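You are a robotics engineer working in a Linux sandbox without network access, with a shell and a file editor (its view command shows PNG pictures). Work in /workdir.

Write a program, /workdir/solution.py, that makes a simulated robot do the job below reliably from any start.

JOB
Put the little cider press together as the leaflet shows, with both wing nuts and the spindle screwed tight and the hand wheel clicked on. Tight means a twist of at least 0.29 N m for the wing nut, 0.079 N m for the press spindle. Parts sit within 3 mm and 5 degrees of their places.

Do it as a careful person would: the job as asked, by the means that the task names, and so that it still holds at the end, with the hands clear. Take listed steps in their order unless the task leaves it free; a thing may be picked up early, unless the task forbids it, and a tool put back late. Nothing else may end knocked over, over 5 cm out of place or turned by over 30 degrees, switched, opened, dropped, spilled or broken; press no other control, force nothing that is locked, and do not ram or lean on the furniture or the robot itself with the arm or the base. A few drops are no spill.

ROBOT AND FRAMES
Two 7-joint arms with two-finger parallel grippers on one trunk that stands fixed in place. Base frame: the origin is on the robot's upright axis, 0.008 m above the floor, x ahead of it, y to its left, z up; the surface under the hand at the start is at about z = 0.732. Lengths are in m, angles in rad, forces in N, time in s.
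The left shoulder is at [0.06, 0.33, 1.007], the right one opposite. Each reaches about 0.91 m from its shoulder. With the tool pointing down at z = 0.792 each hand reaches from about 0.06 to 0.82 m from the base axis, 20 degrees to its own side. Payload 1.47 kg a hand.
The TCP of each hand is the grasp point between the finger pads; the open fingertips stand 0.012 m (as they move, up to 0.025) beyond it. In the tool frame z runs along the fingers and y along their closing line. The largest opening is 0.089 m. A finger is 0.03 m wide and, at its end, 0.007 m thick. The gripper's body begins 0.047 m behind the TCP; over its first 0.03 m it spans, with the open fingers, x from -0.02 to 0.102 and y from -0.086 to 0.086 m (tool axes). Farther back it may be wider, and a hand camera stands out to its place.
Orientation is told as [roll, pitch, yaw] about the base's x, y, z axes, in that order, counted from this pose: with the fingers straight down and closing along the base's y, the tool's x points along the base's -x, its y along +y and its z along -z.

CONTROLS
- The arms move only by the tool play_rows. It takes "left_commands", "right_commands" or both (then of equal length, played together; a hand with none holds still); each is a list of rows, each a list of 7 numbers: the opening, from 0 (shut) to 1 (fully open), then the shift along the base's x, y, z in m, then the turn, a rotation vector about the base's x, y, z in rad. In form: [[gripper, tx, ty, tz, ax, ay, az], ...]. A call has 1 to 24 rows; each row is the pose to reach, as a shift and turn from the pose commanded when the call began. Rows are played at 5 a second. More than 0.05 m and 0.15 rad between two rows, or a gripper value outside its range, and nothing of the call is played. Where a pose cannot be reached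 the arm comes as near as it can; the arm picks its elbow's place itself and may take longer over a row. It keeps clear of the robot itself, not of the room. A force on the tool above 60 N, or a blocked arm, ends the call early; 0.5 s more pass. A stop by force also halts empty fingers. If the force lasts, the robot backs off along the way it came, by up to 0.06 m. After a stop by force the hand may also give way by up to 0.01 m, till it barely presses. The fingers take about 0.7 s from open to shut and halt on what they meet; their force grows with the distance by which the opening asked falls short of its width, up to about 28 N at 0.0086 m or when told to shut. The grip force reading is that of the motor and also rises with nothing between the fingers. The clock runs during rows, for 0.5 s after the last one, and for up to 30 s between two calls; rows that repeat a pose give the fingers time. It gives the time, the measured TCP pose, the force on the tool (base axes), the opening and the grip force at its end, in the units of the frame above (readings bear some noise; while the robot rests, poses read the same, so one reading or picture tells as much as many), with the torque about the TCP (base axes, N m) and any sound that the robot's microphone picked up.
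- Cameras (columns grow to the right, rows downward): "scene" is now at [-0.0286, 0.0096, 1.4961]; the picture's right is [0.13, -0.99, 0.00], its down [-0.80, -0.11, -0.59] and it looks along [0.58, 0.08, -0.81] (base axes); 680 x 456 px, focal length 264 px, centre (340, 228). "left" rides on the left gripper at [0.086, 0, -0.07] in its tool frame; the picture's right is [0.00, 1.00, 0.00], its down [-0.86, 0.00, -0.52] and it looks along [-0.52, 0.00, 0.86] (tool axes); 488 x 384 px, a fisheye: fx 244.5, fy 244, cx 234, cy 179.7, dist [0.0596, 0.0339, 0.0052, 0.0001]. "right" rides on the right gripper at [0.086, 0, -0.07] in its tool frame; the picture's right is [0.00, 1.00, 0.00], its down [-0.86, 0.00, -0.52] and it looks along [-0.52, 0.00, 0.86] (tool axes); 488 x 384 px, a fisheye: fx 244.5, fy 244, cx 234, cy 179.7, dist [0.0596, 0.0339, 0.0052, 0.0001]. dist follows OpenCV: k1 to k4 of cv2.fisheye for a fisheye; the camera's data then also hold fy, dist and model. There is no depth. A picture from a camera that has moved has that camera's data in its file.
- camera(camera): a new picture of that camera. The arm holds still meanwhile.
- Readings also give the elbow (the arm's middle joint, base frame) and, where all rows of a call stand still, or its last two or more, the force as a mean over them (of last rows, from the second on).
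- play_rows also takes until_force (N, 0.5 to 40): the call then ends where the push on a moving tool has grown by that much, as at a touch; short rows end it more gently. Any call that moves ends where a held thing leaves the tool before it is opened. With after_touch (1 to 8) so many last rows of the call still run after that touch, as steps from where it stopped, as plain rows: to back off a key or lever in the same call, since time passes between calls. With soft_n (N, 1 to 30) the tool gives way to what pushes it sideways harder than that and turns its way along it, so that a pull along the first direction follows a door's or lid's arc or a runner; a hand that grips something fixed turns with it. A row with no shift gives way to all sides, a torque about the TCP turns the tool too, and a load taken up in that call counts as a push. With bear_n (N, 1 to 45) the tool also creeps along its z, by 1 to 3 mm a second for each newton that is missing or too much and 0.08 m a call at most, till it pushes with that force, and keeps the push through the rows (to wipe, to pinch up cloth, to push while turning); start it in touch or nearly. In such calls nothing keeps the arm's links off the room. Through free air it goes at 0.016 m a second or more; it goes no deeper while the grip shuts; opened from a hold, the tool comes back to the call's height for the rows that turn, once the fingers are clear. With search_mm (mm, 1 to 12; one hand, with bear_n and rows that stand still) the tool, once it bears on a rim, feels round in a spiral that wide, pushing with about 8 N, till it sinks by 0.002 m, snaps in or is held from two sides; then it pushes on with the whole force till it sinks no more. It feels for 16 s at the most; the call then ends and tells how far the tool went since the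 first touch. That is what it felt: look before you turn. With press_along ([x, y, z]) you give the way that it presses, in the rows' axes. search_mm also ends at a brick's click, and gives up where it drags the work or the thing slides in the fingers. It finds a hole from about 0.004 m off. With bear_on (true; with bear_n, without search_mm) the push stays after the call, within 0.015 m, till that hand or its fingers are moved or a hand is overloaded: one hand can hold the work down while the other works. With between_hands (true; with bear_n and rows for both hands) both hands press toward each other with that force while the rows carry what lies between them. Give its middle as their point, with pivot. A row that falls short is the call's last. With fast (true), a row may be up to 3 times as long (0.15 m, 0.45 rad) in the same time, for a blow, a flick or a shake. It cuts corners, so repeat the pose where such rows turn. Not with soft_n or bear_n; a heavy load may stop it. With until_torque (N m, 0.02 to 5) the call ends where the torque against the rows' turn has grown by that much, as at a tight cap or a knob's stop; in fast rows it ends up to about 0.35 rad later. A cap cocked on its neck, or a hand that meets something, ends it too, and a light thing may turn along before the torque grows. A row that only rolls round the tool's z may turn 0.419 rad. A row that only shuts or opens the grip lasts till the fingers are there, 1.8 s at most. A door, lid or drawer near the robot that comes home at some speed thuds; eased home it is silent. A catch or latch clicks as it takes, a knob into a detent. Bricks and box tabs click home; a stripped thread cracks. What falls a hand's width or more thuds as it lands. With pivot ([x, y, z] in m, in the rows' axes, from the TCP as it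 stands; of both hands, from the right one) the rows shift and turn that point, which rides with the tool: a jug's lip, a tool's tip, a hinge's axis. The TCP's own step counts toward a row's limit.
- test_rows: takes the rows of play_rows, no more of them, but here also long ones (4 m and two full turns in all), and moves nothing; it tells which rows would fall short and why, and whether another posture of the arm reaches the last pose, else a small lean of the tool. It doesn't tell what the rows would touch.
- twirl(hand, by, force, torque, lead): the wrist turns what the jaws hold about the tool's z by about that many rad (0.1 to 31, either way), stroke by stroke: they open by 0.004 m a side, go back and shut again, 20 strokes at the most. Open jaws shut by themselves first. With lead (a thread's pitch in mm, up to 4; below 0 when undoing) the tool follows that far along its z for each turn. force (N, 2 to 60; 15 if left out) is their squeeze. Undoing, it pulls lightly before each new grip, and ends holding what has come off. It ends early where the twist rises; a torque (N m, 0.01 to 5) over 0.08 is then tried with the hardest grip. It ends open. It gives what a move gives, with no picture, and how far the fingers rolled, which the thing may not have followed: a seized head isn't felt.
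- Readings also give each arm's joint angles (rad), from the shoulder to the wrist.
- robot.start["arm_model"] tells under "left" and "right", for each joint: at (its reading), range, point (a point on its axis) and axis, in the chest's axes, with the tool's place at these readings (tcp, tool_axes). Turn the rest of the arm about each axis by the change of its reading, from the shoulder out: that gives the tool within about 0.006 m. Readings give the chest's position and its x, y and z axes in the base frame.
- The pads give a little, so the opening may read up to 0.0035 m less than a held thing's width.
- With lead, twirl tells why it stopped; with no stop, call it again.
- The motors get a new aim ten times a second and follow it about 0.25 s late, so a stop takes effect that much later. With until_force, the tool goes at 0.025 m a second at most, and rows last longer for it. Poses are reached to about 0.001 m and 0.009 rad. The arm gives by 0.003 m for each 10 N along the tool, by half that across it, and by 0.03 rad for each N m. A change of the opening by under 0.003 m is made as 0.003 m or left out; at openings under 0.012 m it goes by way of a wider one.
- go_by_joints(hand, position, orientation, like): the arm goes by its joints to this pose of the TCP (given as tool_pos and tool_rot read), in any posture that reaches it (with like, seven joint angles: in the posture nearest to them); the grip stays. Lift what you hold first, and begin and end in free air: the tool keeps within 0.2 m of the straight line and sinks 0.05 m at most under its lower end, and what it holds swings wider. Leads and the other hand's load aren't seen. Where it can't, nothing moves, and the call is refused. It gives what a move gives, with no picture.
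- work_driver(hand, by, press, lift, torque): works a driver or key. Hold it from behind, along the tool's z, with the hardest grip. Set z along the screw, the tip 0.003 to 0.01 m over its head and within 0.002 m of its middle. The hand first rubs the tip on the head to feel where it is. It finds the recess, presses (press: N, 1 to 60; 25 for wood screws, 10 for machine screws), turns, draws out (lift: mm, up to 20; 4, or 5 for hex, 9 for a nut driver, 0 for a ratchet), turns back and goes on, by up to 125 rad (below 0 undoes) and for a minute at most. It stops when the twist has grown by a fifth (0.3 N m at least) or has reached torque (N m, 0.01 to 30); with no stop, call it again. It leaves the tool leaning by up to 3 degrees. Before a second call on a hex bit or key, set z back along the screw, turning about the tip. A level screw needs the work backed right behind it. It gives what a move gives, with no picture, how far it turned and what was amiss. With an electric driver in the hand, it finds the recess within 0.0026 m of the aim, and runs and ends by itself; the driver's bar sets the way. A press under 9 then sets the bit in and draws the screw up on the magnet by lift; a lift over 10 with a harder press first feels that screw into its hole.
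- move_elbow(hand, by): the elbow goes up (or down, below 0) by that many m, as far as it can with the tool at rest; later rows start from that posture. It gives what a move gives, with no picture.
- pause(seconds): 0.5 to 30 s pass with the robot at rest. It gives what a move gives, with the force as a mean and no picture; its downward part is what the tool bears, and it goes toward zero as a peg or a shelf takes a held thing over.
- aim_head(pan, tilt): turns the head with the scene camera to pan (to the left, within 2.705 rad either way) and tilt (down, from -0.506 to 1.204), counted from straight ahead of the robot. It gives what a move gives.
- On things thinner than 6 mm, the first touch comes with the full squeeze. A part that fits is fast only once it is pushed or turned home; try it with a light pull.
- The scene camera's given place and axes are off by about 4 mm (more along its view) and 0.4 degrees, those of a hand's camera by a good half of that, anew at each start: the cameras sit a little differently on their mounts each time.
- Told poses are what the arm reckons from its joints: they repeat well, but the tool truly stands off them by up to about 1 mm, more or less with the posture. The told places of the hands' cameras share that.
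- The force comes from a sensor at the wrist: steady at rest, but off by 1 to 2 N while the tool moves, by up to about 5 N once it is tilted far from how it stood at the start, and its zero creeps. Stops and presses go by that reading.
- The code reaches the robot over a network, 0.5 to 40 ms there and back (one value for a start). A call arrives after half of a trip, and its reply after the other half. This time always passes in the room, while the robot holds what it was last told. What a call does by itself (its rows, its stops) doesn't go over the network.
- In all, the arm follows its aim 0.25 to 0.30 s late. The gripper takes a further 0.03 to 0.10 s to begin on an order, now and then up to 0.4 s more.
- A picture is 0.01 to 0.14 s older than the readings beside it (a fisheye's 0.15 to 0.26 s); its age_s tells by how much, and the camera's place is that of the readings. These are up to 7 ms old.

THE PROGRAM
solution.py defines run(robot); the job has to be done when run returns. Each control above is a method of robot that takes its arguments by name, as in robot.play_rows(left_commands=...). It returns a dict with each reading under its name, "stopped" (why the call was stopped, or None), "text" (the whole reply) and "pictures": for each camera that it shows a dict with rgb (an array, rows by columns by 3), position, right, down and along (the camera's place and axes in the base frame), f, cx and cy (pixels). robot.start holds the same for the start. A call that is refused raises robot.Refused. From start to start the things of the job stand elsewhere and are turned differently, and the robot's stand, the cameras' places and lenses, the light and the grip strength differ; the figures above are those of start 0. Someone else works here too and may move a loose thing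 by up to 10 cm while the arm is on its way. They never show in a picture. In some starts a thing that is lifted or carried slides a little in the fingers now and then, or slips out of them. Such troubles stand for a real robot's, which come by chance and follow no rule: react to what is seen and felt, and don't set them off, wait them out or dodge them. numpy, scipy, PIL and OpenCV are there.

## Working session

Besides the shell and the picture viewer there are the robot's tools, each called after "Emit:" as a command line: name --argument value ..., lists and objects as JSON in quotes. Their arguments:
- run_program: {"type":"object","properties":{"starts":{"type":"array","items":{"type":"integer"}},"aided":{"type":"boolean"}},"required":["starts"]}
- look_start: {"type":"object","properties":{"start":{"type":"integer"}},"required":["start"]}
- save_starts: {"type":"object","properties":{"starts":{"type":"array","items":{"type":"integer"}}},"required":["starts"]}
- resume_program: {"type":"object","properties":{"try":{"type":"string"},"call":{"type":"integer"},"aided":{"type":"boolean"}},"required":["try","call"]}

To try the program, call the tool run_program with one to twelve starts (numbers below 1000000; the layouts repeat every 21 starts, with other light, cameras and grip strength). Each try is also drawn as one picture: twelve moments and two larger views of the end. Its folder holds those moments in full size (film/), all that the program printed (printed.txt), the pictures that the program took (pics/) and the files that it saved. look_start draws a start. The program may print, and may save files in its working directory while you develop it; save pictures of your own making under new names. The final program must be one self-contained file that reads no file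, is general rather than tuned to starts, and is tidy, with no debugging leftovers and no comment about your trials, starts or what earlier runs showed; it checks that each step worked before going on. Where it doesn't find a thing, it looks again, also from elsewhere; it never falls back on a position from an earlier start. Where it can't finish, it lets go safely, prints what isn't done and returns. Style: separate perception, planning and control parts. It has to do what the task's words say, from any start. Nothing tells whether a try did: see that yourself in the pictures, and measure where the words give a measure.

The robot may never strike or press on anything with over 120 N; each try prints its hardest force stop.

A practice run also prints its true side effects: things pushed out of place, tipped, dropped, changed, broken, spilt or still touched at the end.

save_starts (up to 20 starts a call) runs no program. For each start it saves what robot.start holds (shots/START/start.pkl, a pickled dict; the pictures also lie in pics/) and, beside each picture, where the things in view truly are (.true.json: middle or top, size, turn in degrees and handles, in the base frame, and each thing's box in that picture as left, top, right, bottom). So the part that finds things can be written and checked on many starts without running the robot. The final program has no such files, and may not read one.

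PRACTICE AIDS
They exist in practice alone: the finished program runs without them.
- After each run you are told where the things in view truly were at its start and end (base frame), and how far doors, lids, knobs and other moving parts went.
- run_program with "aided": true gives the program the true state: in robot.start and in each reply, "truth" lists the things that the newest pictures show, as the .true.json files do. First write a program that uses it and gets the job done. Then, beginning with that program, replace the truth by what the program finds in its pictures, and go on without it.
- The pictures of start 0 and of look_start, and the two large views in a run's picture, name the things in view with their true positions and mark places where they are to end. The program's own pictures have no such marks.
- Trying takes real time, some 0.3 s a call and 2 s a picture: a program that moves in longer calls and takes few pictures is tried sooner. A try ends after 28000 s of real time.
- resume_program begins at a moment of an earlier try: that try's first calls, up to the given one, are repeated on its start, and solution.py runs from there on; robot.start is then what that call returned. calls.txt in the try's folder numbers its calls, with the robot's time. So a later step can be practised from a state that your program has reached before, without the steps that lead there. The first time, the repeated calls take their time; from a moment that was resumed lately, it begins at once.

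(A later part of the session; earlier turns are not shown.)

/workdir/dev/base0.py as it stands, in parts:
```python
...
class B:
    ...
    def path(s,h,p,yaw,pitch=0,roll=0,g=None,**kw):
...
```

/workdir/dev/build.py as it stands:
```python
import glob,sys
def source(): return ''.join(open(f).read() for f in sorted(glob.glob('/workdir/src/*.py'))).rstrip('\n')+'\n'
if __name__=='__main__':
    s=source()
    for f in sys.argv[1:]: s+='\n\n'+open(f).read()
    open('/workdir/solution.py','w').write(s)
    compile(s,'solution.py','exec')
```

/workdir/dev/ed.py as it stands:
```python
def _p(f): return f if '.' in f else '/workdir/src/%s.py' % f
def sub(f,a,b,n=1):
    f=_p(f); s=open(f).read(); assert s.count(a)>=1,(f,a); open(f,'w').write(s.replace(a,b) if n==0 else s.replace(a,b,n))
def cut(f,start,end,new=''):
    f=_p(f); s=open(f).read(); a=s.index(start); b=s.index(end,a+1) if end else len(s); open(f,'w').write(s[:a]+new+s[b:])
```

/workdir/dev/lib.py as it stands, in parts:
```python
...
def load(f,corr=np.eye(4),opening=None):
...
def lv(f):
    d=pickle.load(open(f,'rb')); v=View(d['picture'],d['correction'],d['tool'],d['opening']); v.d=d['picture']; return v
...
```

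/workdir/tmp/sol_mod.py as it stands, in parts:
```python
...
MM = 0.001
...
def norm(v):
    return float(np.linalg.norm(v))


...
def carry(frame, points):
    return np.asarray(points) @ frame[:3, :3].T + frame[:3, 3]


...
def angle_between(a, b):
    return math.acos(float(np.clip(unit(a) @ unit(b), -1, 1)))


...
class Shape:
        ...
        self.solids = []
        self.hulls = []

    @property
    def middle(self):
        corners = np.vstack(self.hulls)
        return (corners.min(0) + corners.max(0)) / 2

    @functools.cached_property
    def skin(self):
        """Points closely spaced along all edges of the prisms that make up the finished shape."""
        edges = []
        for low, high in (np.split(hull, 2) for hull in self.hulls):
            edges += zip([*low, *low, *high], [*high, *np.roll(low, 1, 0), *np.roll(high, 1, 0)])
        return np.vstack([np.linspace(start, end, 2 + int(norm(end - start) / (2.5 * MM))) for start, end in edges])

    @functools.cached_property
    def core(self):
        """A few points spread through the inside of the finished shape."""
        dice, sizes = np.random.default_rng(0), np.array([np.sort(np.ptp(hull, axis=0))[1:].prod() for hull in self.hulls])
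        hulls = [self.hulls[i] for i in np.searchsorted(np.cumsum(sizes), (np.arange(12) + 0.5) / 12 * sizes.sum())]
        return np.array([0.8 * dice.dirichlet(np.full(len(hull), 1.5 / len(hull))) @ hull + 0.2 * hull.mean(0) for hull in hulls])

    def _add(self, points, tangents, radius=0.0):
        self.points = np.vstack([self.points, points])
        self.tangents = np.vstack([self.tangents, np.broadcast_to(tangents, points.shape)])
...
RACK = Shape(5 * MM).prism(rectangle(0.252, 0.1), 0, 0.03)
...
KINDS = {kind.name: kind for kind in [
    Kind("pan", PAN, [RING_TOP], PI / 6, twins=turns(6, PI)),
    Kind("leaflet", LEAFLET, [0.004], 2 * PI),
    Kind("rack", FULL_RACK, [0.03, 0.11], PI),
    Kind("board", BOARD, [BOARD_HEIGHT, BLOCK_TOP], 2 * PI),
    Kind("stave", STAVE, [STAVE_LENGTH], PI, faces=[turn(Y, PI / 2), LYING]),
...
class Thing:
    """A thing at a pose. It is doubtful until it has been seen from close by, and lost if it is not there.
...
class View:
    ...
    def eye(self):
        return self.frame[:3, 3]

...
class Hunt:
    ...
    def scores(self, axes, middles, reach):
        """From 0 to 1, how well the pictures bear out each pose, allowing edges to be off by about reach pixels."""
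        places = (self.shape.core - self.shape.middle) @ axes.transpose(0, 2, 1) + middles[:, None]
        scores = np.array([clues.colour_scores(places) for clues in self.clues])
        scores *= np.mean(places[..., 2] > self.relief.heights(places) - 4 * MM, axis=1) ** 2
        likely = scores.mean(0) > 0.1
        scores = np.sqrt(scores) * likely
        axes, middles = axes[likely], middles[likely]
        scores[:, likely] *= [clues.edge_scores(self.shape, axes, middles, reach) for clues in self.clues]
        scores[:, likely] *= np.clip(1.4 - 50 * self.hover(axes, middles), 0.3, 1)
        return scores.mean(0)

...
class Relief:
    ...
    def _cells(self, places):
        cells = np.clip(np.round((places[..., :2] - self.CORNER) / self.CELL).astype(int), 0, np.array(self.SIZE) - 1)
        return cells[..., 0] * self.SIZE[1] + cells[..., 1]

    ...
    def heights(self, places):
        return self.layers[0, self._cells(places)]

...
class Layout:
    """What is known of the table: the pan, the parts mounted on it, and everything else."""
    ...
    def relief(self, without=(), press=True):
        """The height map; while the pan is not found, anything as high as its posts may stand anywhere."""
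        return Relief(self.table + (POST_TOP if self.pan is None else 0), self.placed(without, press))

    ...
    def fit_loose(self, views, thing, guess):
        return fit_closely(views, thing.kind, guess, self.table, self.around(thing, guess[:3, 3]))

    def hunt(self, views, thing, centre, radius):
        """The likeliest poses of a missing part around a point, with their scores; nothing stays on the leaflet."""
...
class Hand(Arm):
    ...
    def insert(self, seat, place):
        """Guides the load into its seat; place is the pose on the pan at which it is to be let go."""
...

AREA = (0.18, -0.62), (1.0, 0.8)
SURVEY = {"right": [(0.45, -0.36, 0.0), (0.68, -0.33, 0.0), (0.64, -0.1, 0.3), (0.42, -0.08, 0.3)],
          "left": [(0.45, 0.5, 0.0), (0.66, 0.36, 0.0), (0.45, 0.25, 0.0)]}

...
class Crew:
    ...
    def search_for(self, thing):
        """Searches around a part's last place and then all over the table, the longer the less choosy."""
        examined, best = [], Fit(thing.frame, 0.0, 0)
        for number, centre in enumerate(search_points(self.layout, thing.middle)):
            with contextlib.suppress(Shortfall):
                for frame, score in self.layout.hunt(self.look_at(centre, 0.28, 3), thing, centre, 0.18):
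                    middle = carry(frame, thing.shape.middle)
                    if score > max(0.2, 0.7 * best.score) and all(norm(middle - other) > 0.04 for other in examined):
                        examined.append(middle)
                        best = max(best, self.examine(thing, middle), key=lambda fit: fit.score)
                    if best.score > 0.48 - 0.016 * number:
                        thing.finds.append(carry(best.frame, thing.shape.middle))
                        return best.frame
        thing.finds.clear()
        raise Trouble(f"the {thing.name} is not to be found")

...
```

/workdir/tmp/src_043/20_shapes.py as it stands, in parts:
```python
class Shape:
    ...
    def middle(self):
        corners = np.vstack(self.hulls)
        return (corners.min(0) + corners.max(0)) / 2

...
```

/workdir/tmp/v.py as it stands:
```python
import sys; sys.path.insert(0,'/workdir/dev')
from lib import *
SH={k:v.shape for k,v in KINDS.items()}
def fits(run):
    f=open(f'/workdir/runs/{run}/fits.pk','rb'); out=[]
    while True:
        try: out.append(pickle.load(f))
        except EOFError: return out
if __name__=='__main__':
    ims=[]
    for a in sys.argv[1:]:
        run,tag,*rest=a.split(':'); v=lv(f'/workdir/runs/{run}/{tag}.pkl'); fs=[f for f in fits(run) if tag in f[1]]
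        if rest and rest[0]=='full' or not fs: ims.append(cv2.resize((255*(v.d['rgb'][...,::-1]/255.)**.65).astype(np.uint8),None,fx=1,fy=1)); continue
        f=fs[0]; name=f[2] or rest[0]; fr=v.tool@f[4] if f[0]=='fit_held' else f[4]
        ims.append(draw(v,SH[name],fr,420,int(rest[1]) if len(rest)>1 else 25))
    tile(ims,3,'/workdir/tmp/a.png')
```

View /workdir/tmp/a.png

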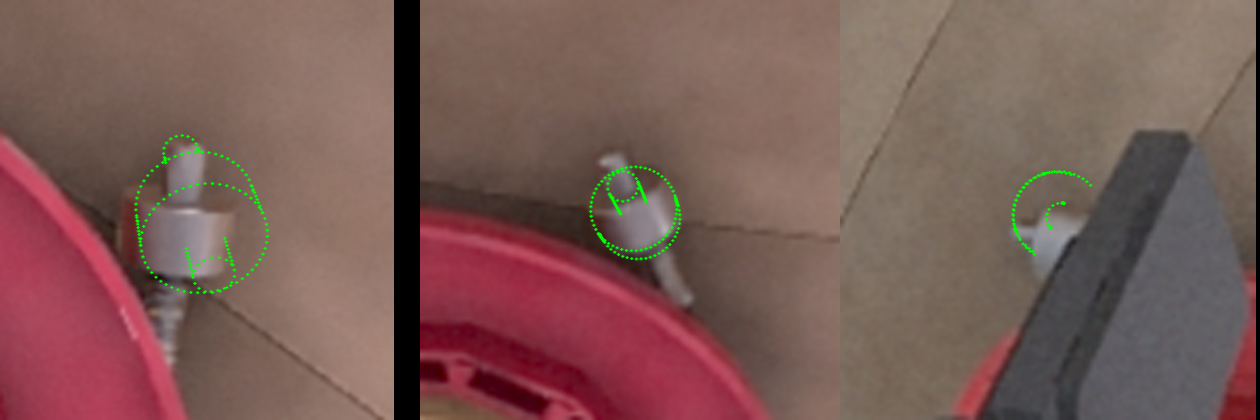

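```bash
cd /workdir && sed -n '/^class Relief/,/^def /p' src/62_routes.py; sed -n '/^def pan_shape/,/^$/p' src/30_models.py; grep -ln "finds.pk" tmp/*.py dev/*.py; sed -n '/^def lv/,/^def state/p' dev/lib.py; ls runs/*/finds.pk | wc -l
```

```text
class Relief:
    """A height map of the things on the table, to keep the hand and its load clear of them."""

    CELL, CORNER, SIZE = 1.5 * MM, np.array([0.1, -0.8]), (660, 1140)
    MARGINS = np.array([0, 1.5, 3, 4.5, 7.5, 12, 18]) * MM

    def __init__(self, table, placed):
        self.table = table
        heights = np.full(self.SIZE, table, np.float32)
        upright, sloping = [], []
        for shape, frame in placed:
            (upright if frame[2, 2] > 0.99 else sloping).extend(carry(frame, hull) for hull in shape.hulls)
        for hull in sorted(upright, key=lambda points: points[:, 2].max()):
            cells = np.round((hull[:, :2] - self.CORNER) / self.CELL * 16).astype(np.int32)
            cv2.fillConvexPoly(heights, cv2.convexHull(cells[:, ::-1].copy()), float(hull[:, 2].max()), shift=4)
        for hull in sloping:
            np.maximum.at(heights.ravel(), *self._roof(hull))
        kernels = itertools.cycle(cv2.getStructuringElement(kind, (3, 3)) for kind in (cv2.MORPH_RECT, cv2.MORPH_CROSS))
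        layers = [heights]
        for steps in np.round(np.diff(self.MARGINS) / self.CELL).astype(int):
            for _ in range(steps):
                heights = cv2.dilate(heights, next(kernels))
            layers.append(heights)
        self.layers = np.array(layers).reshape(len(layers), -1)

    def _cells(self, places):
        cells = np.clip(np.round((places[..., :2] - self.CORNER) / self.CELL).astype(int), 0, np.array(self.SIZE) - 1)
        return cells[..., 0] * self.SIZE[1] + cells[..., 1]

    def _roof(self, hull):
        """The cells under a convex body, and the height of its upper side over each."""
        faces, (low, high) = ConvexHull(hull).equations, (hull.min(0), hull.max(0))
        first = np.floor((low[:2] - self.CORNER) / self.CELL) * self.CELL + self.CORNER
        places = np.array(list(itertools.product(*(np.arange(a, b + self.CELL, self.CELL) for a, b in zip(first, high)))))
        slack = self.CELL / 2 * np.linalg.norm(faces[:, :2], axis=1) - places @ faces[:, :2].T - faces[:, 3]
        bounds, upward = slack / np.maximum(np.abs(faces[:, 2]), 1e-6), faces[:, 2] > 0
        roof, floor = bounds[:, upward].min(1), -bounds[:, ~upward].min(1)
        return self._cells(places[roof > floor]), np.minimum(roof[roof > floor], high[2])

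    def heights(self, places):
        return self.layers[0, self._cells(places)]

    def room(self, poses, points, headroom=0.5 * MM):
        """For each pose the sideways gap between its points and all they don't clear; negative on a hit."""
        poses = np.asarray(poses, np.float32)
        places = points.astype(np.float32) @ poses[:, :3, :3].transpose(0, 2, 1) + poses[:, None, :3, 3]
        cells, heights = self._cells(places), places[..., 2] - headroom
        which, point = np.nonzero(heights < self.layers[-1][cells])
        passed = np.full(len(poses), len(self.MARGINS))
        np.minimum.at(passed, which, np.sum(heights[which, point] >= self.layers[:, cells[which, point]], axis=0))
        return np.concatenate([[-1.0], self.MARGINS])[passed]


@functools.lru_cache(maxsize=64)
def hand_points(opening):
def pan_shape():
    shape, segment = Shape(7 * MM), Shape(4 * MM)
    segment.loop(rectangle(0.0099, 0.0261), 0.0154)
    for x in (-0.01, 0.01):
        segment.line((x, -0.013, 0.0154), (x, 0.013, 0.0154))
    for slot in SLOTS:
        shape.join(segment, slot)
    shape.circle(PAN_RADIUS, 0.0447).circle(0.1203, 0.0447)
    shape.spacing = 4 * MM
    for x in (-POST_OFFSET, POST_OFFSET):
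        shape.cylinder(0.0079, 0.06, SHOULDER, x, foot=False).solid(polygon(0.012, 8) + (x, 0), PAN_FLOOR, 0.06)
        shape.cylinder(0.004, SHOULDER + 0.002, POST_TOP - 0.004, x, foot=False, top=False)
        shape.bulk(polygon(0.004, 8) + (x, 0), SHOULDER, POST_TOP)
    shape.bulk(polygon(PAN_RADIUS, 24), 0, PAN_FLOOR).bulk(rectangle(0.012, 2 * SPOUT_REACH), 0, PAN_FLOOR)
    return shape.ring(0.056, 0.076, 0, RING_TOP).ring(0.12, PAN_RADIUS, 0, RING_TOP)

tmp/t16.py
tmp/t17.py
tmp/t18.py
tmp/t20.py
tmp/t21.py
tmp/t28.py
tmp/t29.py
tmp/x.py
dev/dbg.py
def lv(f):
    d=pickle.load(open(f,'rb')); v=View(d['picture'],d['correction'],d['tool'],d['opening']); v.d=d['picture']; return v
def true_rack(v):
    s=truth(v,'oak stave'); P=np.array([t['centre'] for t in s]); assert len(P)==12
    c=P.mean(0); u=np.linalg.svd(P[:,:2]-c[:2])[2][0]; return flat([c[0],c[1],c[2]-.06],heading(u))
def state(path):
43
```

```bash
cd /workdir && cat tmp/t28.py | head -30; cat > tmp/t42.py <<'EOF'
import sys; sys.path.insert(0,'/workdir/dev')
from lib import *
import sol_mod
def finds(run):
    f=open(f'/workdir/runs/{run}/finds.pk','rb'); out=[]
    while True:
        try: out.append(pickle.load(f))
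        except EOFError: return out
def mk(n,f): return Thing(KINDS[n],f,RACK if n=='rack' else None)
def redo(run,i):
    tags,(lo,hi),name,col,lay=finds(run)[i]
    L=Layout(); L.table,L.pan=lay[:2]; L.mounted=[mk(*t) for t in lay[2]]; L.things=[mk(*t) for t in lay[3]]
    th=mk(name,np.eye(4)); th.colour=col; vs=[lv(f'/workdir/runs/{run}/{t}.pkl') for t in tags]
    F=L.hunt(vs,th,np.array([*(lo+hi)/2,0]),(hi-lo)[0]/2)
    print(run,tags[0],*["%.2f %s t%.0f" % (s, (carry(f, th.shape.middle) * 1000).round(), np.degrees(angle_between(f[:3, 2], Z))) for f, s in F], 'fit %.2f'%L.fit_loose(vs,th,F[0][0]).support)
    return L,th,F,vs
if __name__=='__main__':
    for i in (0,1,3): redo('046_start117',i)
EOF
python3 tmp/t42.py; cat > tmp/e.py <<'EOF'
import sys; sys.path.insert(0,'dev')
from ed import *
sub('62_routes', '''    def room(self''', '''    @functools.cached_property
    def _undercut(self):
        kernel = cv2.getStructuringElement(cv2.MORPH_ELLIPSE, (19, 19))
        return cv2.erode(self.layers[0].reshape(self.SIZE), kernel).ravel()

    def floors(self, places):
        """The least heights at which anything may lie at the places, if it reaches in under a rim."""
        return self._undercut[self._cells(places)]

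    def room(self''')
sub('52_hunt','self.relief.heights(places) - 4 * MM','self.relief.floors(places) - 4 * MM')
EOF
python3 tmp/e.py; python3 tmp/t42.py
```

```text
import sys; sys.path.insert(0,'/workdir/tmp'); sys.path.insert(0,'/workdir/dev')
from t16 import *
def case2(run,rec):
    tags,(lo,hi),name,colour,(table,pan,mounted,things)=rec; L=Layout(); L.table,L.pan=table,pan
    mk=lambda n,f: Thing(KINDS[n],f,RACK if n=='rack' else None)
    L.mounted=[mk(*t) for t in mounted]; L.things=[mk(*t) for t in things]
    t=mk(name,shift(0,0,0)); t.lost=True; t.colour=np.log(np.exp(colour)+MURK-10) if run<'036' else colour; L.things.append(t)
    return L,t,[lv(f'/workdir/runs/{run}/{n}.pkl') for n in tags],np.add(lo,hi)/2,(hi[0]-lo[0])/2
if __name__=='__main__':
  for a in sys.argv[1:]:
    run,*only=a.split('/')[-1].split(':')
    for rec in recs(f'runs/{run}/finds.pk')[:99 if only else 7]:
        if len(rec[0])>4 or only and rec[0][0] not in only: continue
        L,t,vs,c,r=case2(run,rec); t0=time.time(); F=L.hunt(vs,t,c,r)
        print(run,t.name,rec[0][0],'%.2f'%r,*['%.2f %s fit %.2f |'%(s,(carry(f,t.shape.middle)*1000).round().astype(int),fit_closely(vs,t.kind,f,L.table,L.around(t,f[:3,3])).support) for f,s in F[:1 if r<.1 else 3]],flush=True)
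046_start117 v0004r 0.77 [ 543. -193.  750.] t90 0.57 [ 542. -180.  749.] t91 0.54 [ 540. -169.  746.] t90 fit 0.71
046_start117 v0010r 0.78 [ 544. -193.  752.] t89 0.59 [ 541. -180.  749.] t88 0.57 [ 539. -194.  756.] t68 fit 0.57
046_start117 v0110l 0.36 [602.  26. 758.] t19 0.35 [599.  26. 763.] t17 0.18 [584.  -2. 770.] t12 fit 0.22
046_start117 v0004r 0.77 [ 543. -194.  750.] t90 0.56 [ 542. -177.  750.] t87 0.50 [ 540. -169.  753.] t91 fit 0.71
046_start117 v0010r 0.78 [ 544. -193.  752.] t89 0.59 [ 541. -180.  749.] t88 0.57 [ 539. -194.  756.] t68 fit 0.57
046_start117 v0110l 0.45 [587.  19. 751.] t88 0.35 [602.  26. 757.] t21 0.17 [582.  -1. 757.] t24 fit 0.35
```

```bash
cd /workdir && cat > tmp/t43.py <<'EOF'
import sys; sys.path.insert(0,'/workdir/tmp')
from t42 import *
from v import fits
import io,contextlib
n=0
for run in sys.argv[1:]:
    run=run.split('/')[1]; old={f[1][0]:f for f in fits(run) if f[0]=='hunt'}
    for i,rec in enumerate(finds(run)[:6]):
        o=old.get(rec[0][0])
        if o is None: continue
        with contextlib.redirect_stdout(io.StringIO()) as s: L,th,F,vs=redo(run,i)
        n+=1
        if norm(carry(o[4],th.shape.middle)-carry(F[0][0],th.shape.middle))>.008 and max(o[5],F[0][1])>.38 or abs(o[5]-F[0][1])>.08: print(th.name,'old %.2f'%o[5],(carry(o[4],th.shape.middle)*1000).round(),s.getvalue().strip(),flush=True)
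print(n)
EOF
export OMP_NUM_THREADS=1 OPENBLAS_NUM_THREADS=1; (timeout 550 python3 tmp/t43.py runs/03[78]*/finds.pk runs/046*/finds.pk > tmp/o1 2>&1 &) ; timeout 550 python3 tmp/t43.py runs/039*/finds.pk runs/04[012]*/finds.pk > tmp/o2 2>&1; sleep 5; cat tmp/o1 tmp/o2
```

```text
Traceback (most recent call last):
  File "/workdir/tmp/t43.py", line 7, in <module>
    run=run.split('/')[1]; old={f[1][0]:f for f in fits(run) if f[0]=='hunt'}
                                                   ~~~~^^^^^
  File "/workdir/tmp/v.py", line 5, in fits
    f=open(f'/workdir/runs/{run}/fits.pk','rb'); out=[]
FileNotFoundError: [Errno 2] No such file or directory: '/workdir/runs/039*/fits.pk'
```

```bash
cd /workdir && export OMP_NUM_THREADS=1 OPENBLAS_NUM_THREADS=1; timeout 540 python3 tmp/t43.py runs/04[012]*/finds.pk > tmp/o2 2>&1; sleep 5; cat tmp/o1 tmp/o2 | cut -c1-190
```

```text
plate old 0.53 [328. 139. 766.] 037_start56 v0089l 0.51 [321. 143. 752.] t2 0.36 [364. 125. 755.] t115 0.34 [287. 142. 764.] t57 fit 0.46
spindle old 0.36 [602.  26. 758.] 046_start117 v0110l 0.45 [587.  19. 751.] t88 0.35 [602.  26. 757.] t21 0.17 [582.  -1. 757.] t24 fit 0.35
42
```

```bash
cd /workdir && python3 - <<'EOF'
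import pickle,numpy as np
np.set_printoptions(precision=2,suppress=True,linewidth=200)
f=open('runs/046_start117/calls.pk','rb')
while True:
    try: c=pickle.load(f)
    except EOFError: break
    if c[0]>=549 and (c[1]=='left' or c[0]>586): print(c[0],c[1][0],c[2],len(c[3].get(c[1]+'_commands',[])),(c[4][:3,3]*1000).round(),c[5],c[9],[l[:150] for l in c[10] if not l.startswith(('truth','taken'))][:1])
EOF
```

```text
549 l go_by_joints 0 [759. 445. 899.] [-0.33  0.69  0.03  1.43  0.87  0.85 -1.55] None []
550 l play_rows 5 [750. 455. 900.] [-0.41  0.67  0.08  1.48  0.95  0.85 -1.74] None []
552 l play_rows 18 [ 330.  560. 1060.] [-0.51 -0.43 -0.15  2.19 -0.06  1.38  0.06] None []
587 r play_rows 8 [ 240. -452.  880.] [ 0.28 -1.44 -1.28  2.73 -0.69  1.48 -0.89] None []
588 r go_by_joints 0 [ 240. -452.  879.] [-0.13 -0.73 -0.9   2.79 -0.07  1.18 -1.51] None []
589 r go_by_joints 0 [ 241. -452.  879.] [-0.67 -0.49 -0.34  2.78  0.29  1.22 -1.84] None []
590 r go_by_joints 0 [ 240. -453.  880.] [-1.04 -0.47  0.03  2.77  0.43  1.28 -1.99] None []
591 r play_rows 17 [ 330. -560. 1060.] [-1.35 -0.5   0.5   2.18  0.24  1.41 -0.24] None []
592 l play_rows 24 [219. -49. 889.] [ 0.59  0.03  0.45  2.24  0.3   1.06 -1.16] None []
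593 l play_rows 10 [ 175. -288.  823.] [ 0.86  0.9   0.59  1.31 -0.02  1.16 -1.8 ] None []
594 l play_rows 5 [ 175. -288.  826.] [ 0.85  0.9   0.59  1.31 -0.02  1.16 -1.8 ] None []
595 l play_rows 5 [ 175. -288.  825.] [ 0.85  0.9   0.59  1.31 -0.02  1.16 -1.8 ] None []
596 l play_rows 4 [ 175. -288.  825.] [ 0.85  0.9   0.59  1.31 -0.02  1.16 -1.8 ] None []
597 l play_rows 3 [ 175. -288.  825.] [ 0.85  0.9   0.59  1.31 -0.02  1.16 -1.8 ] None []
599 l play_rows 24 [ 175. -288.  825.] [ 0.85  0.9   0.59  1.31 -0.02  1.16 -1.8 ] None []
600 l play_rows 5 [ 175. -288.  825.] [ 0.85  0.9   0.59  1.31 -0.02  1.16 -1.8 ] None []
601 l play_rows 24 [ 175. -288.  825.] [ 0.85  0.9   0.59  1.31 -0.02  1.16 -1.8 ] None []
602 l play_rows 5 [ 175. -288.  825.] [ 0.85  0.9   0.59  1.31 -0.02  1.16 -1.8 ] None []
603 l play_rows 24 [ 175. -288.  825.] [ 0.85  0.9   0.59  1.31 -0.02  1.16 -1.8 ] None []
604 l play_rows 5 [ 175. -288.  825.] [ 0.85  0.9   0.59  1.31 -0.02  1.16 -1.8 ] None []
605 l play_rows 4 [ 175. -288.  825.] [ 0.85  0.9   0.59  1.31 -0.02  1.16 -1.8 ] None []
606 l play_rows 11 [216. -69. 885.] [ 0.55  0.1   0.52  2.18  0.28  1.05 -1.21] None []
607 l go_by_joints 0 [216. -69. 885.] [ 0.98  0.09  0.09  2.18  0.33  1.07 -1.24] None []
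608 l play_rows 24 [ 324.  533. 1053.] [-0.   -0.57 -0.49  2.24 -0.26  1.43  0.19] None []
609 l play_rows 3 [ 329.  561. 1060.] [-0.03 -0.5  -0.53  2.17 -0.25  1.42  0.24] None []
```

```bash
cd /workdir && cat src/60_kinematics.py; sed -n '/^def hand_points/,$p' src/62_routes.py
```

```text
# ======================================================================================
# Planning
# ======================================================================================

class Kinematics:
    """Foresees the joint angles of one arm, taking its elbow to stay above the line from shoulder to wrist."""

    def __init__(self, start, side):
        model = start["arm_model"][side]
        chest = pose(start["chest position"], np.array(start["chest axes"]).T)
        self.reference = np.array(model["at"])
        self.limits = np.array(model["range"])
        self.points = carry(chest, model["point"])
        self.axes = unit(np.array(model["axis"]) @ chest[:3, :3].T)
        self.tool = rigid(chest @ pose(model["tcp"], np.array(model["tool_axes"]).T))
        self.shoulder = self.points[0]
        self.roll_sense = np.sign(self.axes[6] @ self.tool[:3, 2])
        self.dead_ends = []
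        self.twists = np.zeros((7, 4, 4))
        self.twists[:, :3, :3] = np.cross(np.eye(3), self.axes[:, None])
        self.twists[:, :3, 3] = np.cross(self.points, self.axes)

    def _forward(self, angles):
        """Tool poses and joint axes (points and directions) for a list of postures."""
        turned = (angles - self.reference).T[..., None, None]
        links = np.eye(4) + np.sin(turned) * self.twists[:, None] + (1 - np.cos(turned)) * (self.twists @ self.twists)[:, None]
        frames = np.array(list(itertools.accumulate(links, np.matmul)))
        points = np.einsum("jnab,jb->nja", frames[..., :3, :3], self.points) + frames[..., :3, 3].transpose(1, 0, 2)
        return frames[-1] @ self.tool, points, np.einsum("jnab,jb->nja", frames[..., :3, :3], self.axes)

    def postures(self, goals):
        """Joint angles for a list of tool poses, and the ease of each.

        That is by about how many rad the arm stays clear of a joint's limit, a stretch and the other arm's column.
        """
        goals = np.asarray(goals)
        wrists = goals[:, :3, 3] - 0.24 * goals[:, :3, 2] - self.shoulder
        angles = np.tile([0.0, 0.1, 0.0, 1.7, 0.0, 1.2, 0.0], (len(goals), 1))
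        angles[:, 0] = np.arctan2(wrists[:, 1], wrists[:, 0]) * np.sign(self.axes[0, 2])
        frames, _, axes = self._forward(angles)
        angles[:, 6] = np.arctan2(np.sum(np.cross(frames[:, :3, 0], goals[:, :3, 0]) * axes[:, 6], 1),
                                  np.sum(frames[:, :3, 0] * goals[:, :3, 0], 1))
        joints = [0, 1, 3, 4, 5, 6]
        for _ in range(16):
            frames, points, axes = self._forward(angles)
            turns = Rotation.from_matrix(goals[:, :3, :3] @ frames[:, :3, :3].transpose(0, 2, 1)).as_rotvec()
            errors = np.hstack([goals[:, :3, 3] - frames[:, :3, 3], 0.3 * turns])
            if np.abs(errors).max() < 1e-4:
                break
            effects = np.concatenate([np.cross(axes, frames[:, None, :3, 3] - points), 0.3 * axes], 2)[:, joints]
            step = np.linalg.solve(effects @ effects.transpose(0, 2, 1) + 1e-4 * np.eye(6),
                                   effects @ errors[..., None])[..., 0]
            angles[:, joints] += step * np.minimum(1, 0.5 / np.maximum(np.abs(step).max(1, keepdims=True), 1e-9))
            angles[:, 3] = np.maximum(angles[:, 3], 0.45)
        angles[:, 6] = wrap(angles[:, 6])
        apart = np.linalg.norm(points[:, 4:, :2] - self.shoulder[:2] * (1, -1), axis=2).min(1)
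        ease = np.min([(angles - self.limits[:, 0]).min(1) - 0.15, (self.limits[:, 1] - angles).min(1) - 0.15,
                       angles[:, 3] - 0.58, angles[:, 5] - 0.22, 2.1 - np.abs(angles[:, 4]), 10 * (apart - 0.172)], axis=0)
        return angles, np.where(np.abs(errors).max(1) < 1e-3, ease, -1.0)

    def ease(self, goals):
        """The ease at each tool pose; there is none close to where the arm has fallen short before."""
        if not len(goals):
            return np.zeros(0)
        ease = self.postures(goals)[1]
        for dead_end in self.dead_ends:
            ease[np.abs((goals - dead_end) / (0.2, 0.2, 0.2, 0.03)).max((1, 2)) < 1] = -1.0
        return ease

    def follows(self, path, roll):
        """Tells whether the arm, its last joint now at roll, can run through the poses within its limits."""
        angles, ease = self.postures(path)
        rolls = np.unwrap(angles[:, 6])
        rolls += 2 * PI * round((roll - rolls[0]) / (2 * PI))
        easy = ease > np.clip(ease[0] - 0.02, -0.14, 0)
        begins = np.argmax(easy)
        return bool(begins < 10 and easy[begins:].all() and abs(rolls[-1]) < PI
                    and np.abs(np.diff(angles[begins:, :6], axis=0)).max(initial=0) < 0.8)

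    def within_reach(self, path):
        """The poses, each drawn level toward or away from the shoulder as far as the arm needs it."""
        path = np.array(path)
        wrists = (path[:, :3, 3] - 0.24 * path[:, :3, 2] - self.shoulder) * (1, 1, 0)
        inward = unit(wrists) * np.sign(0.45 - np.linalg.norm(wrists, axis=1, keepdims=True))
        hard = np.arange(len(path))
        for step in (0.005, 0.01, 0.015, 0.02, 0.03, 0.04, 0.06):
            hard = hard[self.ease(path[hard]) <= 0]
            path[hard, :3, 3] += inward[hard] * step
        return list(path)


def hand_points(opening):
    """Points all over the hand, in the tool frame; they lie closest on the fingers."""
    points = []
    for index, (low, high) in enumerate(hand_boxes(opening)):
        spacing = 6 * MM if index < 8 else 11 * MM if low[2] > -0.2 else 25 * MM
        axes = [np.linspace(a, b, math.ceil((b - a) / spacing) + 1) for a, b in zip(low, high)]
        grid = np.stack(np.meshgrid(*axes), -1).reshape(-1, 3)
        points.append(grid[np.sum((grid == low) | (grid == high), axis=1) >= 2 - (grid[:, 2] == high[2])])
    return np.vstack(points)


def straight(start, end, step=0.04, angle=0.13):
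    """Poses along the straight way from start to end, without the start itself."""
    twist = difference(start, end)
    count = max(1, math.ceil(max(norm(twist[:3]) / step, norm(twist[3:]) / angle)))
    return [nudged(start, twist * (i + 1) / count) for i in range(count)]


def tilt_and_yaw(frame):
    """Splits a tool's orientation into a level turn vector and the yaw that it has when hanging straight."""
    upright = aligned(frame, -Z)
    return difference(upright, frame)[3:], heading(-upright[:3, 0])


def sweep(start, end, spin):
    """Poses from start to end, without the start, on which the tool yaws by the given angle."""
    (tilt, yaw), (last_tilt, _) = tilt_and_yaw(start), tilt_and_yaw(end)
    way = end[:3, 3] - start[:3, 3]
    count = max(1, math.ceil(max(norm(way) / 0.035, math.hypot(spin, norm(last_tilt - tilt)) / 0.125)))
    return [nudged(tool_pose(start[:3, 3], yaw + spin * t), np.concatenate([way * t, tilt + (last_tilt - tilt) * t]))
            for t in np.arange(1, count + 1) / count]


def halved(path):
    """The poses with one more halfway between each two."""
    return [frame for start, end in zip(path, path[1:]) for frame in (nudged(start, difference(start, end) / 2), end)]


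def above(frame, other):
    """Tells whether two poses differ only in their height."""
    return np.abs(raised(frame, other[2, 3] - frame[2, 3]) - other).max() < 1e-4


def lowest(frame, points):
    return float((points @ frame[2, :3]).min() + frame[2, 3])


CRUISE = 0.13


def plan_route(kinematics, relief, start, roll, goal, points):
    """A way up, across and down from start to goal, on which the points keep clear of everything.

    Where the arm can, it crosses higher than any loose thing stands.
    """
    spin = wrap(tilt_and_yaw(goal)[1] - tilt_and_yaw(start)[1])
    level = max(start[2, 3], goal[2, 3])
    cruise = relief.table + CRUISE + max(frame[2, 3] - lowest(frame, points) for frame in (start, goal))
    heights = [None, *np.arange(level, 1.25, 0.02)]
    lofty = heights if cruise < level else np.arange(cruise, 1.25, 0.02)
    for margin, headroom, choice in ((17 * MM, 18 * MM, lofty), (17 * MM, 18 * MM, heights), (4 * MM, 8 * MM, heights)):
        for height, angle in itertools.product(choice, (spin, spin - math.copysign(2 * PI, spin))):
            first, last = (frame if height is None else raised(frame, height - frame[2, 3]) for frame in (start, goal))
            across = [first] + sweep(first, last, angle)
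            if relief.room(across, points, headroom).min() < margin:
                continue
            corners = [start] + kinematics.within_reach(straight(start, first) + across + straight(last, goal)[:-1]) + [goal]
            path = [frame for a, b in zip(corners, corners[1:]) for frame in straight(a, b, 0.045, 0.14)]
            aside = [frame for frame in halved(path) if not (above(frame, start) or above(frame, goal))]
            if (kinematics.follows([start] + path, roll)
                    and (not aside or relief.room(aside, points, headroom).min() >= margin)):
                return path
    raise Shortfall("no free way leads there")
```

```bash
cd /workdir && cat > tmp/e.py <<'EOF'
import sys; sys.path.insert(0,'dev')
from ed import *
sub('78_lookout', '''                    if score > max(0.2, 0.7 * best.score) and all(norm(middle - other) > 0.04 for other in examined):
''','''                    fresh = middle[0] > TABLE_FRONT and all(norm(middle - other) > 0.04 for other in examined)
                    if fresh and score > max(0.2, 0.7 * best.score):
''')
sub('78_lookout','''AREA = (0.18, -0.62), (1.0, 0.8)
''','''AREA = (0.18, -0.62), (1.0, 0.8)
TABLE_FRONT = 0.235
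''')
EOF
python3 tmp/e.py; cat dev/build.py; cat src/10_geometry.py src/20_shapes.py src/40_view.py | cut -c1-170
```

```text
import glob,sys
def source(): return ''.join(open(f).read() for f in sorted(glob.glob('/workdir/src/*.py'))).rstrip('\n')+'\n'
if __name__=='__main__':
    s=source()
    for f in sys.argv[1:]: s+='\n\n'+open(f).read()
    open('/workdir/solution.py','w').write(s)
    compile(s,'solution.py','exec')
"""Puts the little cider press together.

Sections: geometry, models of the parts, perception, planning, control, and the job itself.
Lengths are in m and angles in rad; a pose is a 4 x 4 matrix in the robot's base frame.
"""
import contextlib
import copy
import functools
import itertools
import math

import cv2
import numpy as np
from scipy import ndimage
from scipy.spatial import ConvexHull, KDTree
from scipy.spatial.transform import Rotation

MM = 0.001
PI = math.pi
X, Y, Z = np.eye(3)
SAME = np.eye(4)


class Trouble(Exception):
    """A step did not work out; whoever catches it may try again."""


class Shortfall(Trouble):
    """The trouble that an arm does not get to where it should go."""


class Surprise(Trouble):
    """A trouble which suggests that things no longer stand as they were seen."""


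# ======================================================================================
# Geometry
# ======================================================================================

def norm(v):
    return float(np.linalg.norm(v))


def unit(v):
    v = np.asarray(v, float)
    return v / np.maximum(np.linalg.norm(v, axis=-1, keepdims=True), 1e-12)


def wrap(angle, period=2 * PI):
    return (angle + period / 2) % period - period / 2


def rotation(vector):
    """Matrix of a rotation vector."""
    angle = math.sqrt(vector[0] ** 2 + vector[1] ** 2 + vector[2] ** 2)
    if angle < 1e-12:
        return np.eye(3)
    x, y, z = vector[0] / angle, vector[1] / angle, vector[2] / angle
    cross = np.array([[0, -z, y], [z, 0, -x], [-y, x, 0]])
    return np.eye(3) + math.sin(angle) * cross + (1 - math.cos(angle)) * cross @ cross


def rotation_vector(matrix):
    return Rotation.from_matrix(matrix[:3, :3]).as_rotvec()


def pose(position=(0, 0, 0), axes=None):
    result = np.eye(4)
    result[:3, 3] = position
    if axes is not None:
        result[:3, :3] = axes
    return result


def rigid(frame):
    """The pose with its axes made exactly square again."""
    return pose(frame[:3, 3], Rotation.from_matrix(frame[:3, :3]).as_matrix())


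def shift(x=0.0, y=0.0, z=0.0):
    return pose((x, y, z))


def turn(axis, angle):
    return pose(axes=rotation(np.asarray(axis) * angle))


def flat(position, yaw=0.0):
    """Level pose with the given heading."""
    return pose(position, rotation(Z * yaw))


def inverse(frame):
    return pose(-frame[:3, :3].T @ frame[:3, 3], frame[:3, :3].T)


def carry(frame, points):
    return np.asarray(points) @ frame[:3, :3].T + frame[:3, 3]


def moved(frame, offset):
    return pose(frame[:3, 3] + offset, frame[:3, :3])


def raised(frame, height):
    return moved(frame, Z * height)


def nudged(frame, twist):
    """The pose shifted by twist[:3] and turned about its origin by twist[3:], in the outer axes."""
    return pose(frame[:3, 3] + twist[:3], rotation(twist[3:]) @ frame[:3, :3])


def difference(start, end):
    """The twist that nudges start onto end."""
    return np.concatenate([end[:3, 3] - start[:3, 3], rotation_vector(end[:3, :3] @ start[:3, :3].T)])


def level_change(start, end):
    """The level part of the motion from start to end, to be applied to what goes with it."""
    twist = difference(start, end) * (1, 1, 0, 0, 0, 1)
    return nudged(start, twist) @ inverse(start)


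def heading(vector):
    return math.atan2(vector[1], vector[0])


def bearing(angle):
    return np.array([math.cos(angle), math.sin(angle), 0.0])


def angle_between(a, b):
    return math.acos(float(np.clip(unit(a) @ unit(b), -1, 1)))


def aligned(frame, direction):
    """The pose turned about its origin the shortest way that lays its z along the direction."""
    axis = np.cross(frame[:3, 2], direction)
    axis = unit(axis) if norm(axis) > 1e-9 else frame[:3, 0]
    return nudged(frame, np.concatenate([np.zeros(3), axis * angle_between(frame[:3, 2], direction)]))


def tool_pose(position, yaw=0.0, lean=0.0):
    """Tool pointing down; a positive lean tips its body away from the side that bears the camera."""
    return pose(position, rotation(Z * yaw) @ rotation(Y * lean) @ np.diag([-1.0, 1.0, -1.0]))


class Shape:
    """A rigid thing: sample points on its edges and the convex solids that can hide them.

    A sample with a radius lies on the axis of a cylinder and stands for a point of its outline.
    """

    def __init__(self, spacing=2 * MM):
        self.spacing = spacing
        self.points = np.zeros((0, 3))
        self.tangents = np.zeros((0, 3))
        self.radii = np.zeros(0)
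        self.solids = []
        self.hulls = []

    @property
    def middle(self):
        corners = np.vstack(self.hulls)
        return (corners.min(0) + corners.max(0)) / 2

    def skin(self):
        """Points closely spaced along all edges of the prisms that make up the finished shape."""
        edges = []
        for low, high in (np.split(hull, 2) for hull in self.hulls):
            edges += zip([*low, *low, *high], [*high, *np.roll(low, 1, 0), *np.roll(high, 1, 0)])
        return np.vstack([np.linspace(start, end, 2 + int(norm(end - start) / (2.5 * MM))) for start, end in edges])

    def core(self):
        """A few points spread through the inside of the finished shape."""
        dice, sizes = np.random.default_rng(0), np.array([np.sort(np.ptp(hull, axis=0))[1:].prod() for hull in self.hulls])
        hulls = [self.hulls[i] for i in np.searchsorted(np.cumsum(sizes), (np.arange(12) + 0.5) / 12 * sizes.sum())]
        return np.array([0.8 * dice.dirichlet(np.full(len(hull), 1.5 / len(hull))) @ hull + 0.2 * hull.mean(0) for hull in hulls])

    def _add(self, points, tangents, radius=0.0):
        self.points = np.vstack([self.points, points])
        self.tangents = np.vstack([self.tangents, np.broadcast_to(tangents, points.shape)])
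        self.radii = np.concatenate([self.radii, np.full(len(points), radius)])
        return self

    def line(self, start, end, radius=0.0, trim=0.8 * MM, count=None):
        start, end = np.asarray(start, float), np.asarray(end, float)
        along, length = unit(end - start), norm(end - start) - 2 * trim
        count = count or max(1, round(length / self.spacing))
        steps = trim + (np.arange(count) + 0.5) / count * length
        return self._add(start + steps[:, None] * along, along, radius)

    def loop(self, corners, z):
        corners = [(*corner, z) for corner in corners]
        for start, end in zip(corners, corners[1:] + corners[:1]):
            self.line(start, end)
        return self

    def circle(self, radius, z, x=0.0, y=0.0):
        count = max(10, round(2 * PI * radius / self.spacing))
        angles = (np.arange(count) + 0.5) * 2 * PI / count
        cos, sin, zero = np.cos(angles), np.sin(angles), np.zeros(count)
        return self._add(np.stack([x + radius * cos, y + radius * sin, zero + z], 1), np.stack([-sin, cos, zero], 1))

    def solid(self, corners, low, high):
        """An upright prism over a convex, anticlockwise polygon; it hides but shows no edges."""
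        corners = np.asarray(corners, float)
        sides = np.roll(corners, -1, 0) - corners
        normals = unit(np.stack([sides[:, 1], -sides[:, 0], 0 * sides[:, 0]], 1))
        offsets = np.sum(normals[:, :2] * corners, 1)
        self.solids.append((np.vstack([normals, Z, -Z]), np.concatenate([offsets, [high, -low]])))
        return self.bulk(corners, low, high)

    def bulk(self, corners, low, high):
        """An upright prism that only counts as an obstacle."""
        self.hulls.append(np.array([(x, y, z) for z in (low, high) for x, y in corners]))
        return self

    def prism(self, corners, low, high, foot=True):
        self.loop(corners, high)
        if foot:
            self.loop(corners, low)
        if high - low > 6 * MM:
            for corner in corners:
                self.line((*corner, low), (*corner, high))
        return self.solid(corners, low, high)

    def cylinder(self, radius, low, high, x=0.0, y=0.0, foot=True, top=True):
        for z in [low] * foot + [high] * top:
            self.circle(radius, z, x, y)
        for side in (-1, 1):
            self.line((x, y, low), (x, y, high), side * radius)
        return self.solid(polygon(radius, 12 if radius < 0.02 else 20) + (x, y), low, high)

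    def ring(self, inner, outer, low, high, hiding=False):
        """The wall of a tube, without edges."""
        inside, outside = polygon(inner, 24), polygon(outer, 24)
        for i in range(24):
            (self.solid if hiding else self.bulk)([inside[i - 1], outside[i - 1], outside[i], inside[i]], low, high)
        return self

    def tube(self, inner, outer, low, high):
        for side in (-1, 1):
            self.line((0, 0, low), (0, 0, high), side * outer)
        return self.circle(outer, low).circle(outer, high).circle(inner, high).ring(inner, outer, low, high, True)

    def join(self, other, frame=np.eye(4), edges=True):
        """Adds another shape at the given pose, with its edges or only as something that hides."""
        if edges:
            self.points = np.vstack([self.points, carry(frame, other.points)])
            self.tangents = np.vstack([self.tangents, other.tangents @ frame[:3, :3].T])
            self.radii = np.concatenate([self.radii, other.radii])
        for normals, offsets in other.solids:
            normals = normals @ frame[:3, :3].T
            self.solids.append((normals, offsets + normals @ frame[:3, 3]))
        self.hulls += [carry(frame, hull) for hull in other.hulls]
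        return self

    def amid(self, frame, surroundings):
        """This shape, standing at the given pose, with the surroundings as something that hides."""
        return Shape().join(self).join(surroundings, inverse(frame), edges=False)

    def seen_from(self, eye):
        """The sample points, those of the cylinders moved to where the eye sees their outline."""
        sight = eye - self.points
        sight -= self.tangents * np.sum(sight * self.tangents, 1, keepdims=True)
        ratio = np.abs(self.radii) / np.maximum(np.linalg.norm(sight, axis=1), np.abs(self.radii) + 1e-9)
        sight = unit(sight)
        sideways = np.cross(self.tangents, sight) * (self.radii * np.sqrt(1 - ratio ** 2))[:, None]
        return self.points + sideways + sight * (np.abs(self.radii) * ratio)[:, None]

    def hides(self, points, eye, margin=-0.2 * MM):
        """Tells for each point whether a solid, grown by the margin, stands between it and the eye."""
        hidden = np.zeros(len(points), bool)
        for normals, offsets in self.solids:
            room = offsets + margin - points @ normals.T
            rate = (eye - points) @ normals.T
            rate = np.where(np.abs(rate) < 1e-12, 1e-12, rate)
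            crossing = room / rate
            enters = np.where(rate < 0, crossing, 0).max(1)
            leaves = np.where(rate > 0, crossing, 1).min(1)
            hidden |= np.maximum(enters, 0) < np.minimum(leaves, 1)
        return hidden


def polygon(radius, corners, phase=0.0):
    angles = phase + np.arange(corners) * 2 * PI / corners
    return radius * np.stack([np.cos(angles), np.sin(angles)], 1)


def rectangle(length, width, x=0.0, y=0.0):
    return np.array([(-1, -1), (1, -1), (1, 1), (-1, 1)]) * (length / 2, width / 2) + (x, y)


# ======================================================================================
# Perception
# ======================================================================================

class View:
    """A picture with the camera that took it; tool and opening tell where the fingers were."""

    def __init__(self, picture, correction=np.eye(4), tool=None, opening=None):
        axes = np.array([picture["right"], picture["down"], picture["along"]], float).T
        self.frame = rigid(pose(picture["position"], axes)) @ correction
        self.focal = np.array([picture["f"], picture.get("fy", picture["f"])])
        self.centre = np.array([picture["cx"], picture["cy"]])
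        self.fisheye = np.array(picture["dist"]) if picture.get("model") == "fisheye" else None
        self.tool, self.opening = tool, opening
        self.rgb = cv2.GaussianBlur(picture["rgb"].astype(np.float32), (0, 0), 0.5)

    @property
    def eye(self):
        return self.frame[:3, 3]

    def project(self, points, frame=None):
        frame = self.frame if frame is None else frame
        local = (np.asarray(points) - frame[:3, 3]) @ frame[:3, :3]
        if self.fisheye is None:
            return local[..., :2] / np.maximum(local[..., 2:], 1e-3) * self.focal + self.centre
        radius = np.maximum(np.hypot(local[..., 0], local[..., 1]), 1e-12)
        scale = self._bend(np.arctan2(radius, local[..., 2])) / radius
        return local[..., :2] * scale[..., None] * self.focal + self.centre

    def _bend(self, angle):
        k, square = self.fisheye, angle * angle
        return angle * (1 + square * (k[0] + square * (k[1] + square * (k[2] + square * k[3]))))

    def with_camera(self, frame):
        other = copy.copy(self)
        other.frame = frame
        return other

    def shows(self, points, behind_hand=False):
        """Tells which points lie in the picture and are not behind the hand that bears the camera."""
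        pixels = self.project(points)
        height, width = self.rgb.shape[:2]
        shown = np.all((pixels > 4) & (pixels < (width - 5, height - 5)), axis=-1)
        if self.tool is not None and not behind_hand:
            to_tool = inverse(self.tool)
            shown &= ~hand_shape(self.opening).hides(carry(to_tool, points), carry(to_tool, self.eye), 1.2 * MM)
        return shown

    def merit(self, points):
        """From 0 to 1, how well the picture shows the points from above."""
        sight = self.eye - points
        steepness = np.clip(sight[..., 2] / np.linalg.norm(sight, axis=-1), 0, 1)
        return steepness ** 6 * self.shows(points.reshape(-1, 3)).reshape(steepness.shape)

    def sample(self, image, pixels):
        pixels = pixels.astype(np.float32)
        return cv2.remap(image, pixels[..., 0], pixels[..., 1], cv2.INTER_CUBIC, borderMode=cv2.BORDER_REPLICATE)

    def edges_near(self, points, tangents, reach):
        """Looks across each model edge, up to reach pixels far, for the likeliest edge in the picture.

        Returns the pixels found, the directions in which it looked and a weight from 0 to 1 for each.
        """
        if not len(points):
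            return np.zeros((0, 2)), np.zeros((0, 2)), np.zeros(0)
        pixels = self.project(points)
        along = unit(self.project(points + tangents * 0.2 * MM) - pixels)
        across = np.stack([-along[:, 1], along[:, 0]], 1)
        steps = np.arange(-reach - 1, reach + 1.01, 0.5)
        line = pixels[:, None] + steps[None, :, None] * across[:, None]
        rows = [self.sample(self.rgb, line + side * along[:, None]) for side in (-1.0, 0.0, 1.0)]
        profile = sum(rows) / 3
        light = np.sqrt(profile[:, 1:-1].mean(2) + 15) / 10
        slope = np.linalg.norm(profile[:, 2:] - profile[:, :-2], axis=2) / light
        drift = np.linalg.norm(rows[2] - rows[0], axis=2)[:, 1:-1] / 2 / light
        before, middle, after = slope[:, :-2], slope[:, 1:-1], slope[:, 2:]
        strength = np.maximum(middle - 1.2 * drift[:, 1:-1] - 1.0, 0) * (middle >= before) * (middle > after)
        merit = strength / (strength + 12) * np.exp(-(steps[2:-2] / reach) ** 2 * 1.5)
        index = np.arange(len(points)), merit.argmax(1)
        curve = np.minimum(before[index] - 2 * middle[index] + after[index], -1e-6)
        offset = steps[2:-2][index[1]] + 0.25 * np.clip((before[index] - after[index]) / curve, -1, 1)
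        return pixels + offset[:, None] * across, across, strength[index] ** 2 / (strength[index] ** 2 + 16)
```

```bash
cd /workdir && awk 'length>120 {print FILENAME":"FNR": "$0}' src/*.py | sed 's/src\///'; python3 dev/build.py; python3 - <<'EOF'
import ast,re,collections
s=open('/workdir/solution.py').read(); t=ast.parse(s)
names=set()
for n in ast.walk(t):
    if isinstance(n,(ast.FunctionDef,ast.ClassDef)): names.add(n.name)
    if isinstance(n,ast.Name) and isinstance(n.ctx,ast.Store) and n.id.isupper(): names.add(n.id)
    if isinstance(n,ast.Attribute) and isinstance(n.ctx,ast.Store): names.add(n.attr)
    if isinstance(n,ast.alias): names.add(n.asname or n.name)
loads=collections.Counter()
for n in ast.walk(t):
    if isinstance(n,ast.Name) and isinstance(n.ctx,ast.Load): loads[n.id]+=1
    if isinstance(n,ast.Attribute) and isinstance(n.ctx,ast.Load): loads[n.attr]+=1
print('unused',[n for n in names if not loads[n]])
for f in ast.walk(t):
    if isinstance(f,ast.FunctionDef):
        st={n.id for n in ast.walk(f) if isinstance(n,ast.Name) and isinstance(n.ctx,ast.Store)}|{a.arg for a in f.args.args}
        ld={n.id for n in ast.walk(f) if isinstance(n,ast.Name) and isinstance(n.ctx,ast.Load)}
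        u=st-ld-{'_','self'}
        if u: print(f.name,u)
print(len(s.split('\n')))
EOF
```

```text
20_shapes.py:31:         dice, sizes = np.random.default_rng(0), np.array([np.sort(np.ptp(hull, axis=0))[1:].prod() for hull in self.hulls])
20_shapes.py:33:         return np.array([0.8 * dice.dirichlet(np.full(len(hull), 1.5 / len(hull))) @ hull + 0.2 * hull.mean(0) for hull in hulls])
50_search.py:76:         return [(float(best[tuple(peak)]), flat((*(self.corner + peak * self.cell), floor), yaws[tuple(peak)]) @ kind.rest)
52_hunt.py:48:         self.edges = {reach: ndimage.gaussian_filter(ndimage.maximum_filter(edges, (1, reach, reach)), (0, reach / 4, reach / 4))
52_hunt.py:98:         """Poses between two corners on the table, half of them level and none upside down, whose lowest points rest on something."""
52_hunt.py:100:         level = Rotation.from_rotvec(dice.uniform(-PI, PI, (count // 2, 1)) * Z).as_matrix() @ dice.choice(faces, count // 2)
52_hunt.py:104:         floors = self.relief.heights(middles + (axes @ dice.choice(self.shape.core - self.shape.middle, count)[..., None])[..., 0])
52_hunt.py:115:         axes = axes[:, None] @ Rotation.from_rotvec(changes[..., 3:].reshape(-1, 3) / radius).as_matrix().reshape(-1, 30, 3, 3)
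60_kinematics.py:26:         links = np.eye(4) + np.sin(turned) * self.twists[:, None] + (1 - np.cos(turned)) * (self.twists @ self.twists)[:, None]
60_kinematics.py:58:                        angles[:, 3] - 0.58, angles[:, 5] - 0.22, 2.1 - np.abs(angles[:, 4]), 10 * (apart - 0.172)], axis=0)
62_routes.py:34:         places = np.array(list(itertools.product(*(np.arange(a, b + self.CELL, self.CELL) for a, b in zip(first, high)))))
62_routes.py:130:             corners = [start] + kinematics.within_reach(straight(start, first) + across + straight(last, goal)[:-1]) + [goal]
66_grasps.py:140:     return np.where((room >= 0) & (ease > 0), 1.5 * np.sqrt(np.clip(room / 0.0075, 0, 1)) + 2 * np.minimum(ease, 0.45), -99)
66_grasps.py:162:     ease[ease > 0] = np.minimum(ease[ease > 0], kinematics.ease([raised(tool, depth + 0.03) for tool in tools[ease > 0]]))
66_grasps.py:202:     room = [tree.query(carry(grasp.tool, load_points(grasp.width)), distance_upper_bound=0.02)[0].min() for grasp in options]
66_grasps.py:260:     rests = [resting(Z + math.tan(share * tipping) * level) for share in (0, 0.4, 0.7, 1)] if tipping else [thing.kind.rest]
66_grasps.py:264:     yield from itertools.product([exact, rough_grasps(thing, 2.0)], map(resting, (level if abs(axis[2]) < 0.7 else axis * Z, axis)))
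66_grasps.py:327:         leaving = cv2.convexHull(np.vstack([footprint(shape, moved(now, (place - now)[:3, 3] * 0.2)), footprint(shape, place)]))
66_grasps.py:347:     room = np.minimum(layout.relief().room(firsts, load_points(0)), layout.relief(press=False).room(lasts, load_points(0)))
66_grasps.py:348:     ease = np.min([kinematics.ease(tools) for tools in (firsts, lasts, [raised(tool, 0.12) for tool in firsts])], axis=0)
66_grasps.py:351:         if scores[best] > -9 and kinematics.follows(straight(firsts[best], lasts[best]), kinematics.postures([firsts[best]])[0][0, 6]):
72_hand.py:128:             goal = raised(goal, self.lower(goal, 2, 8 * MM, MM) + fingertip(grasp.width) - fingertip(grasp.opening) - 0.6 * MM)
72_hand.py:326:         scores = rate_places(self.layout.relief(), self.kinematics, [raised(tool, 0.01) for tool in tools], [0] * len(tools), 0)
78_lookout.py:66:                 views, shape = best_views(overview.views, thing.position), thing.shape.amid(thing.frame, layout.around(thing))
80_job.py:27:         """A hand and its plan to bring the thing with one of the grasps to one of the places for its shoulder, or None."""
unused []
2628
```

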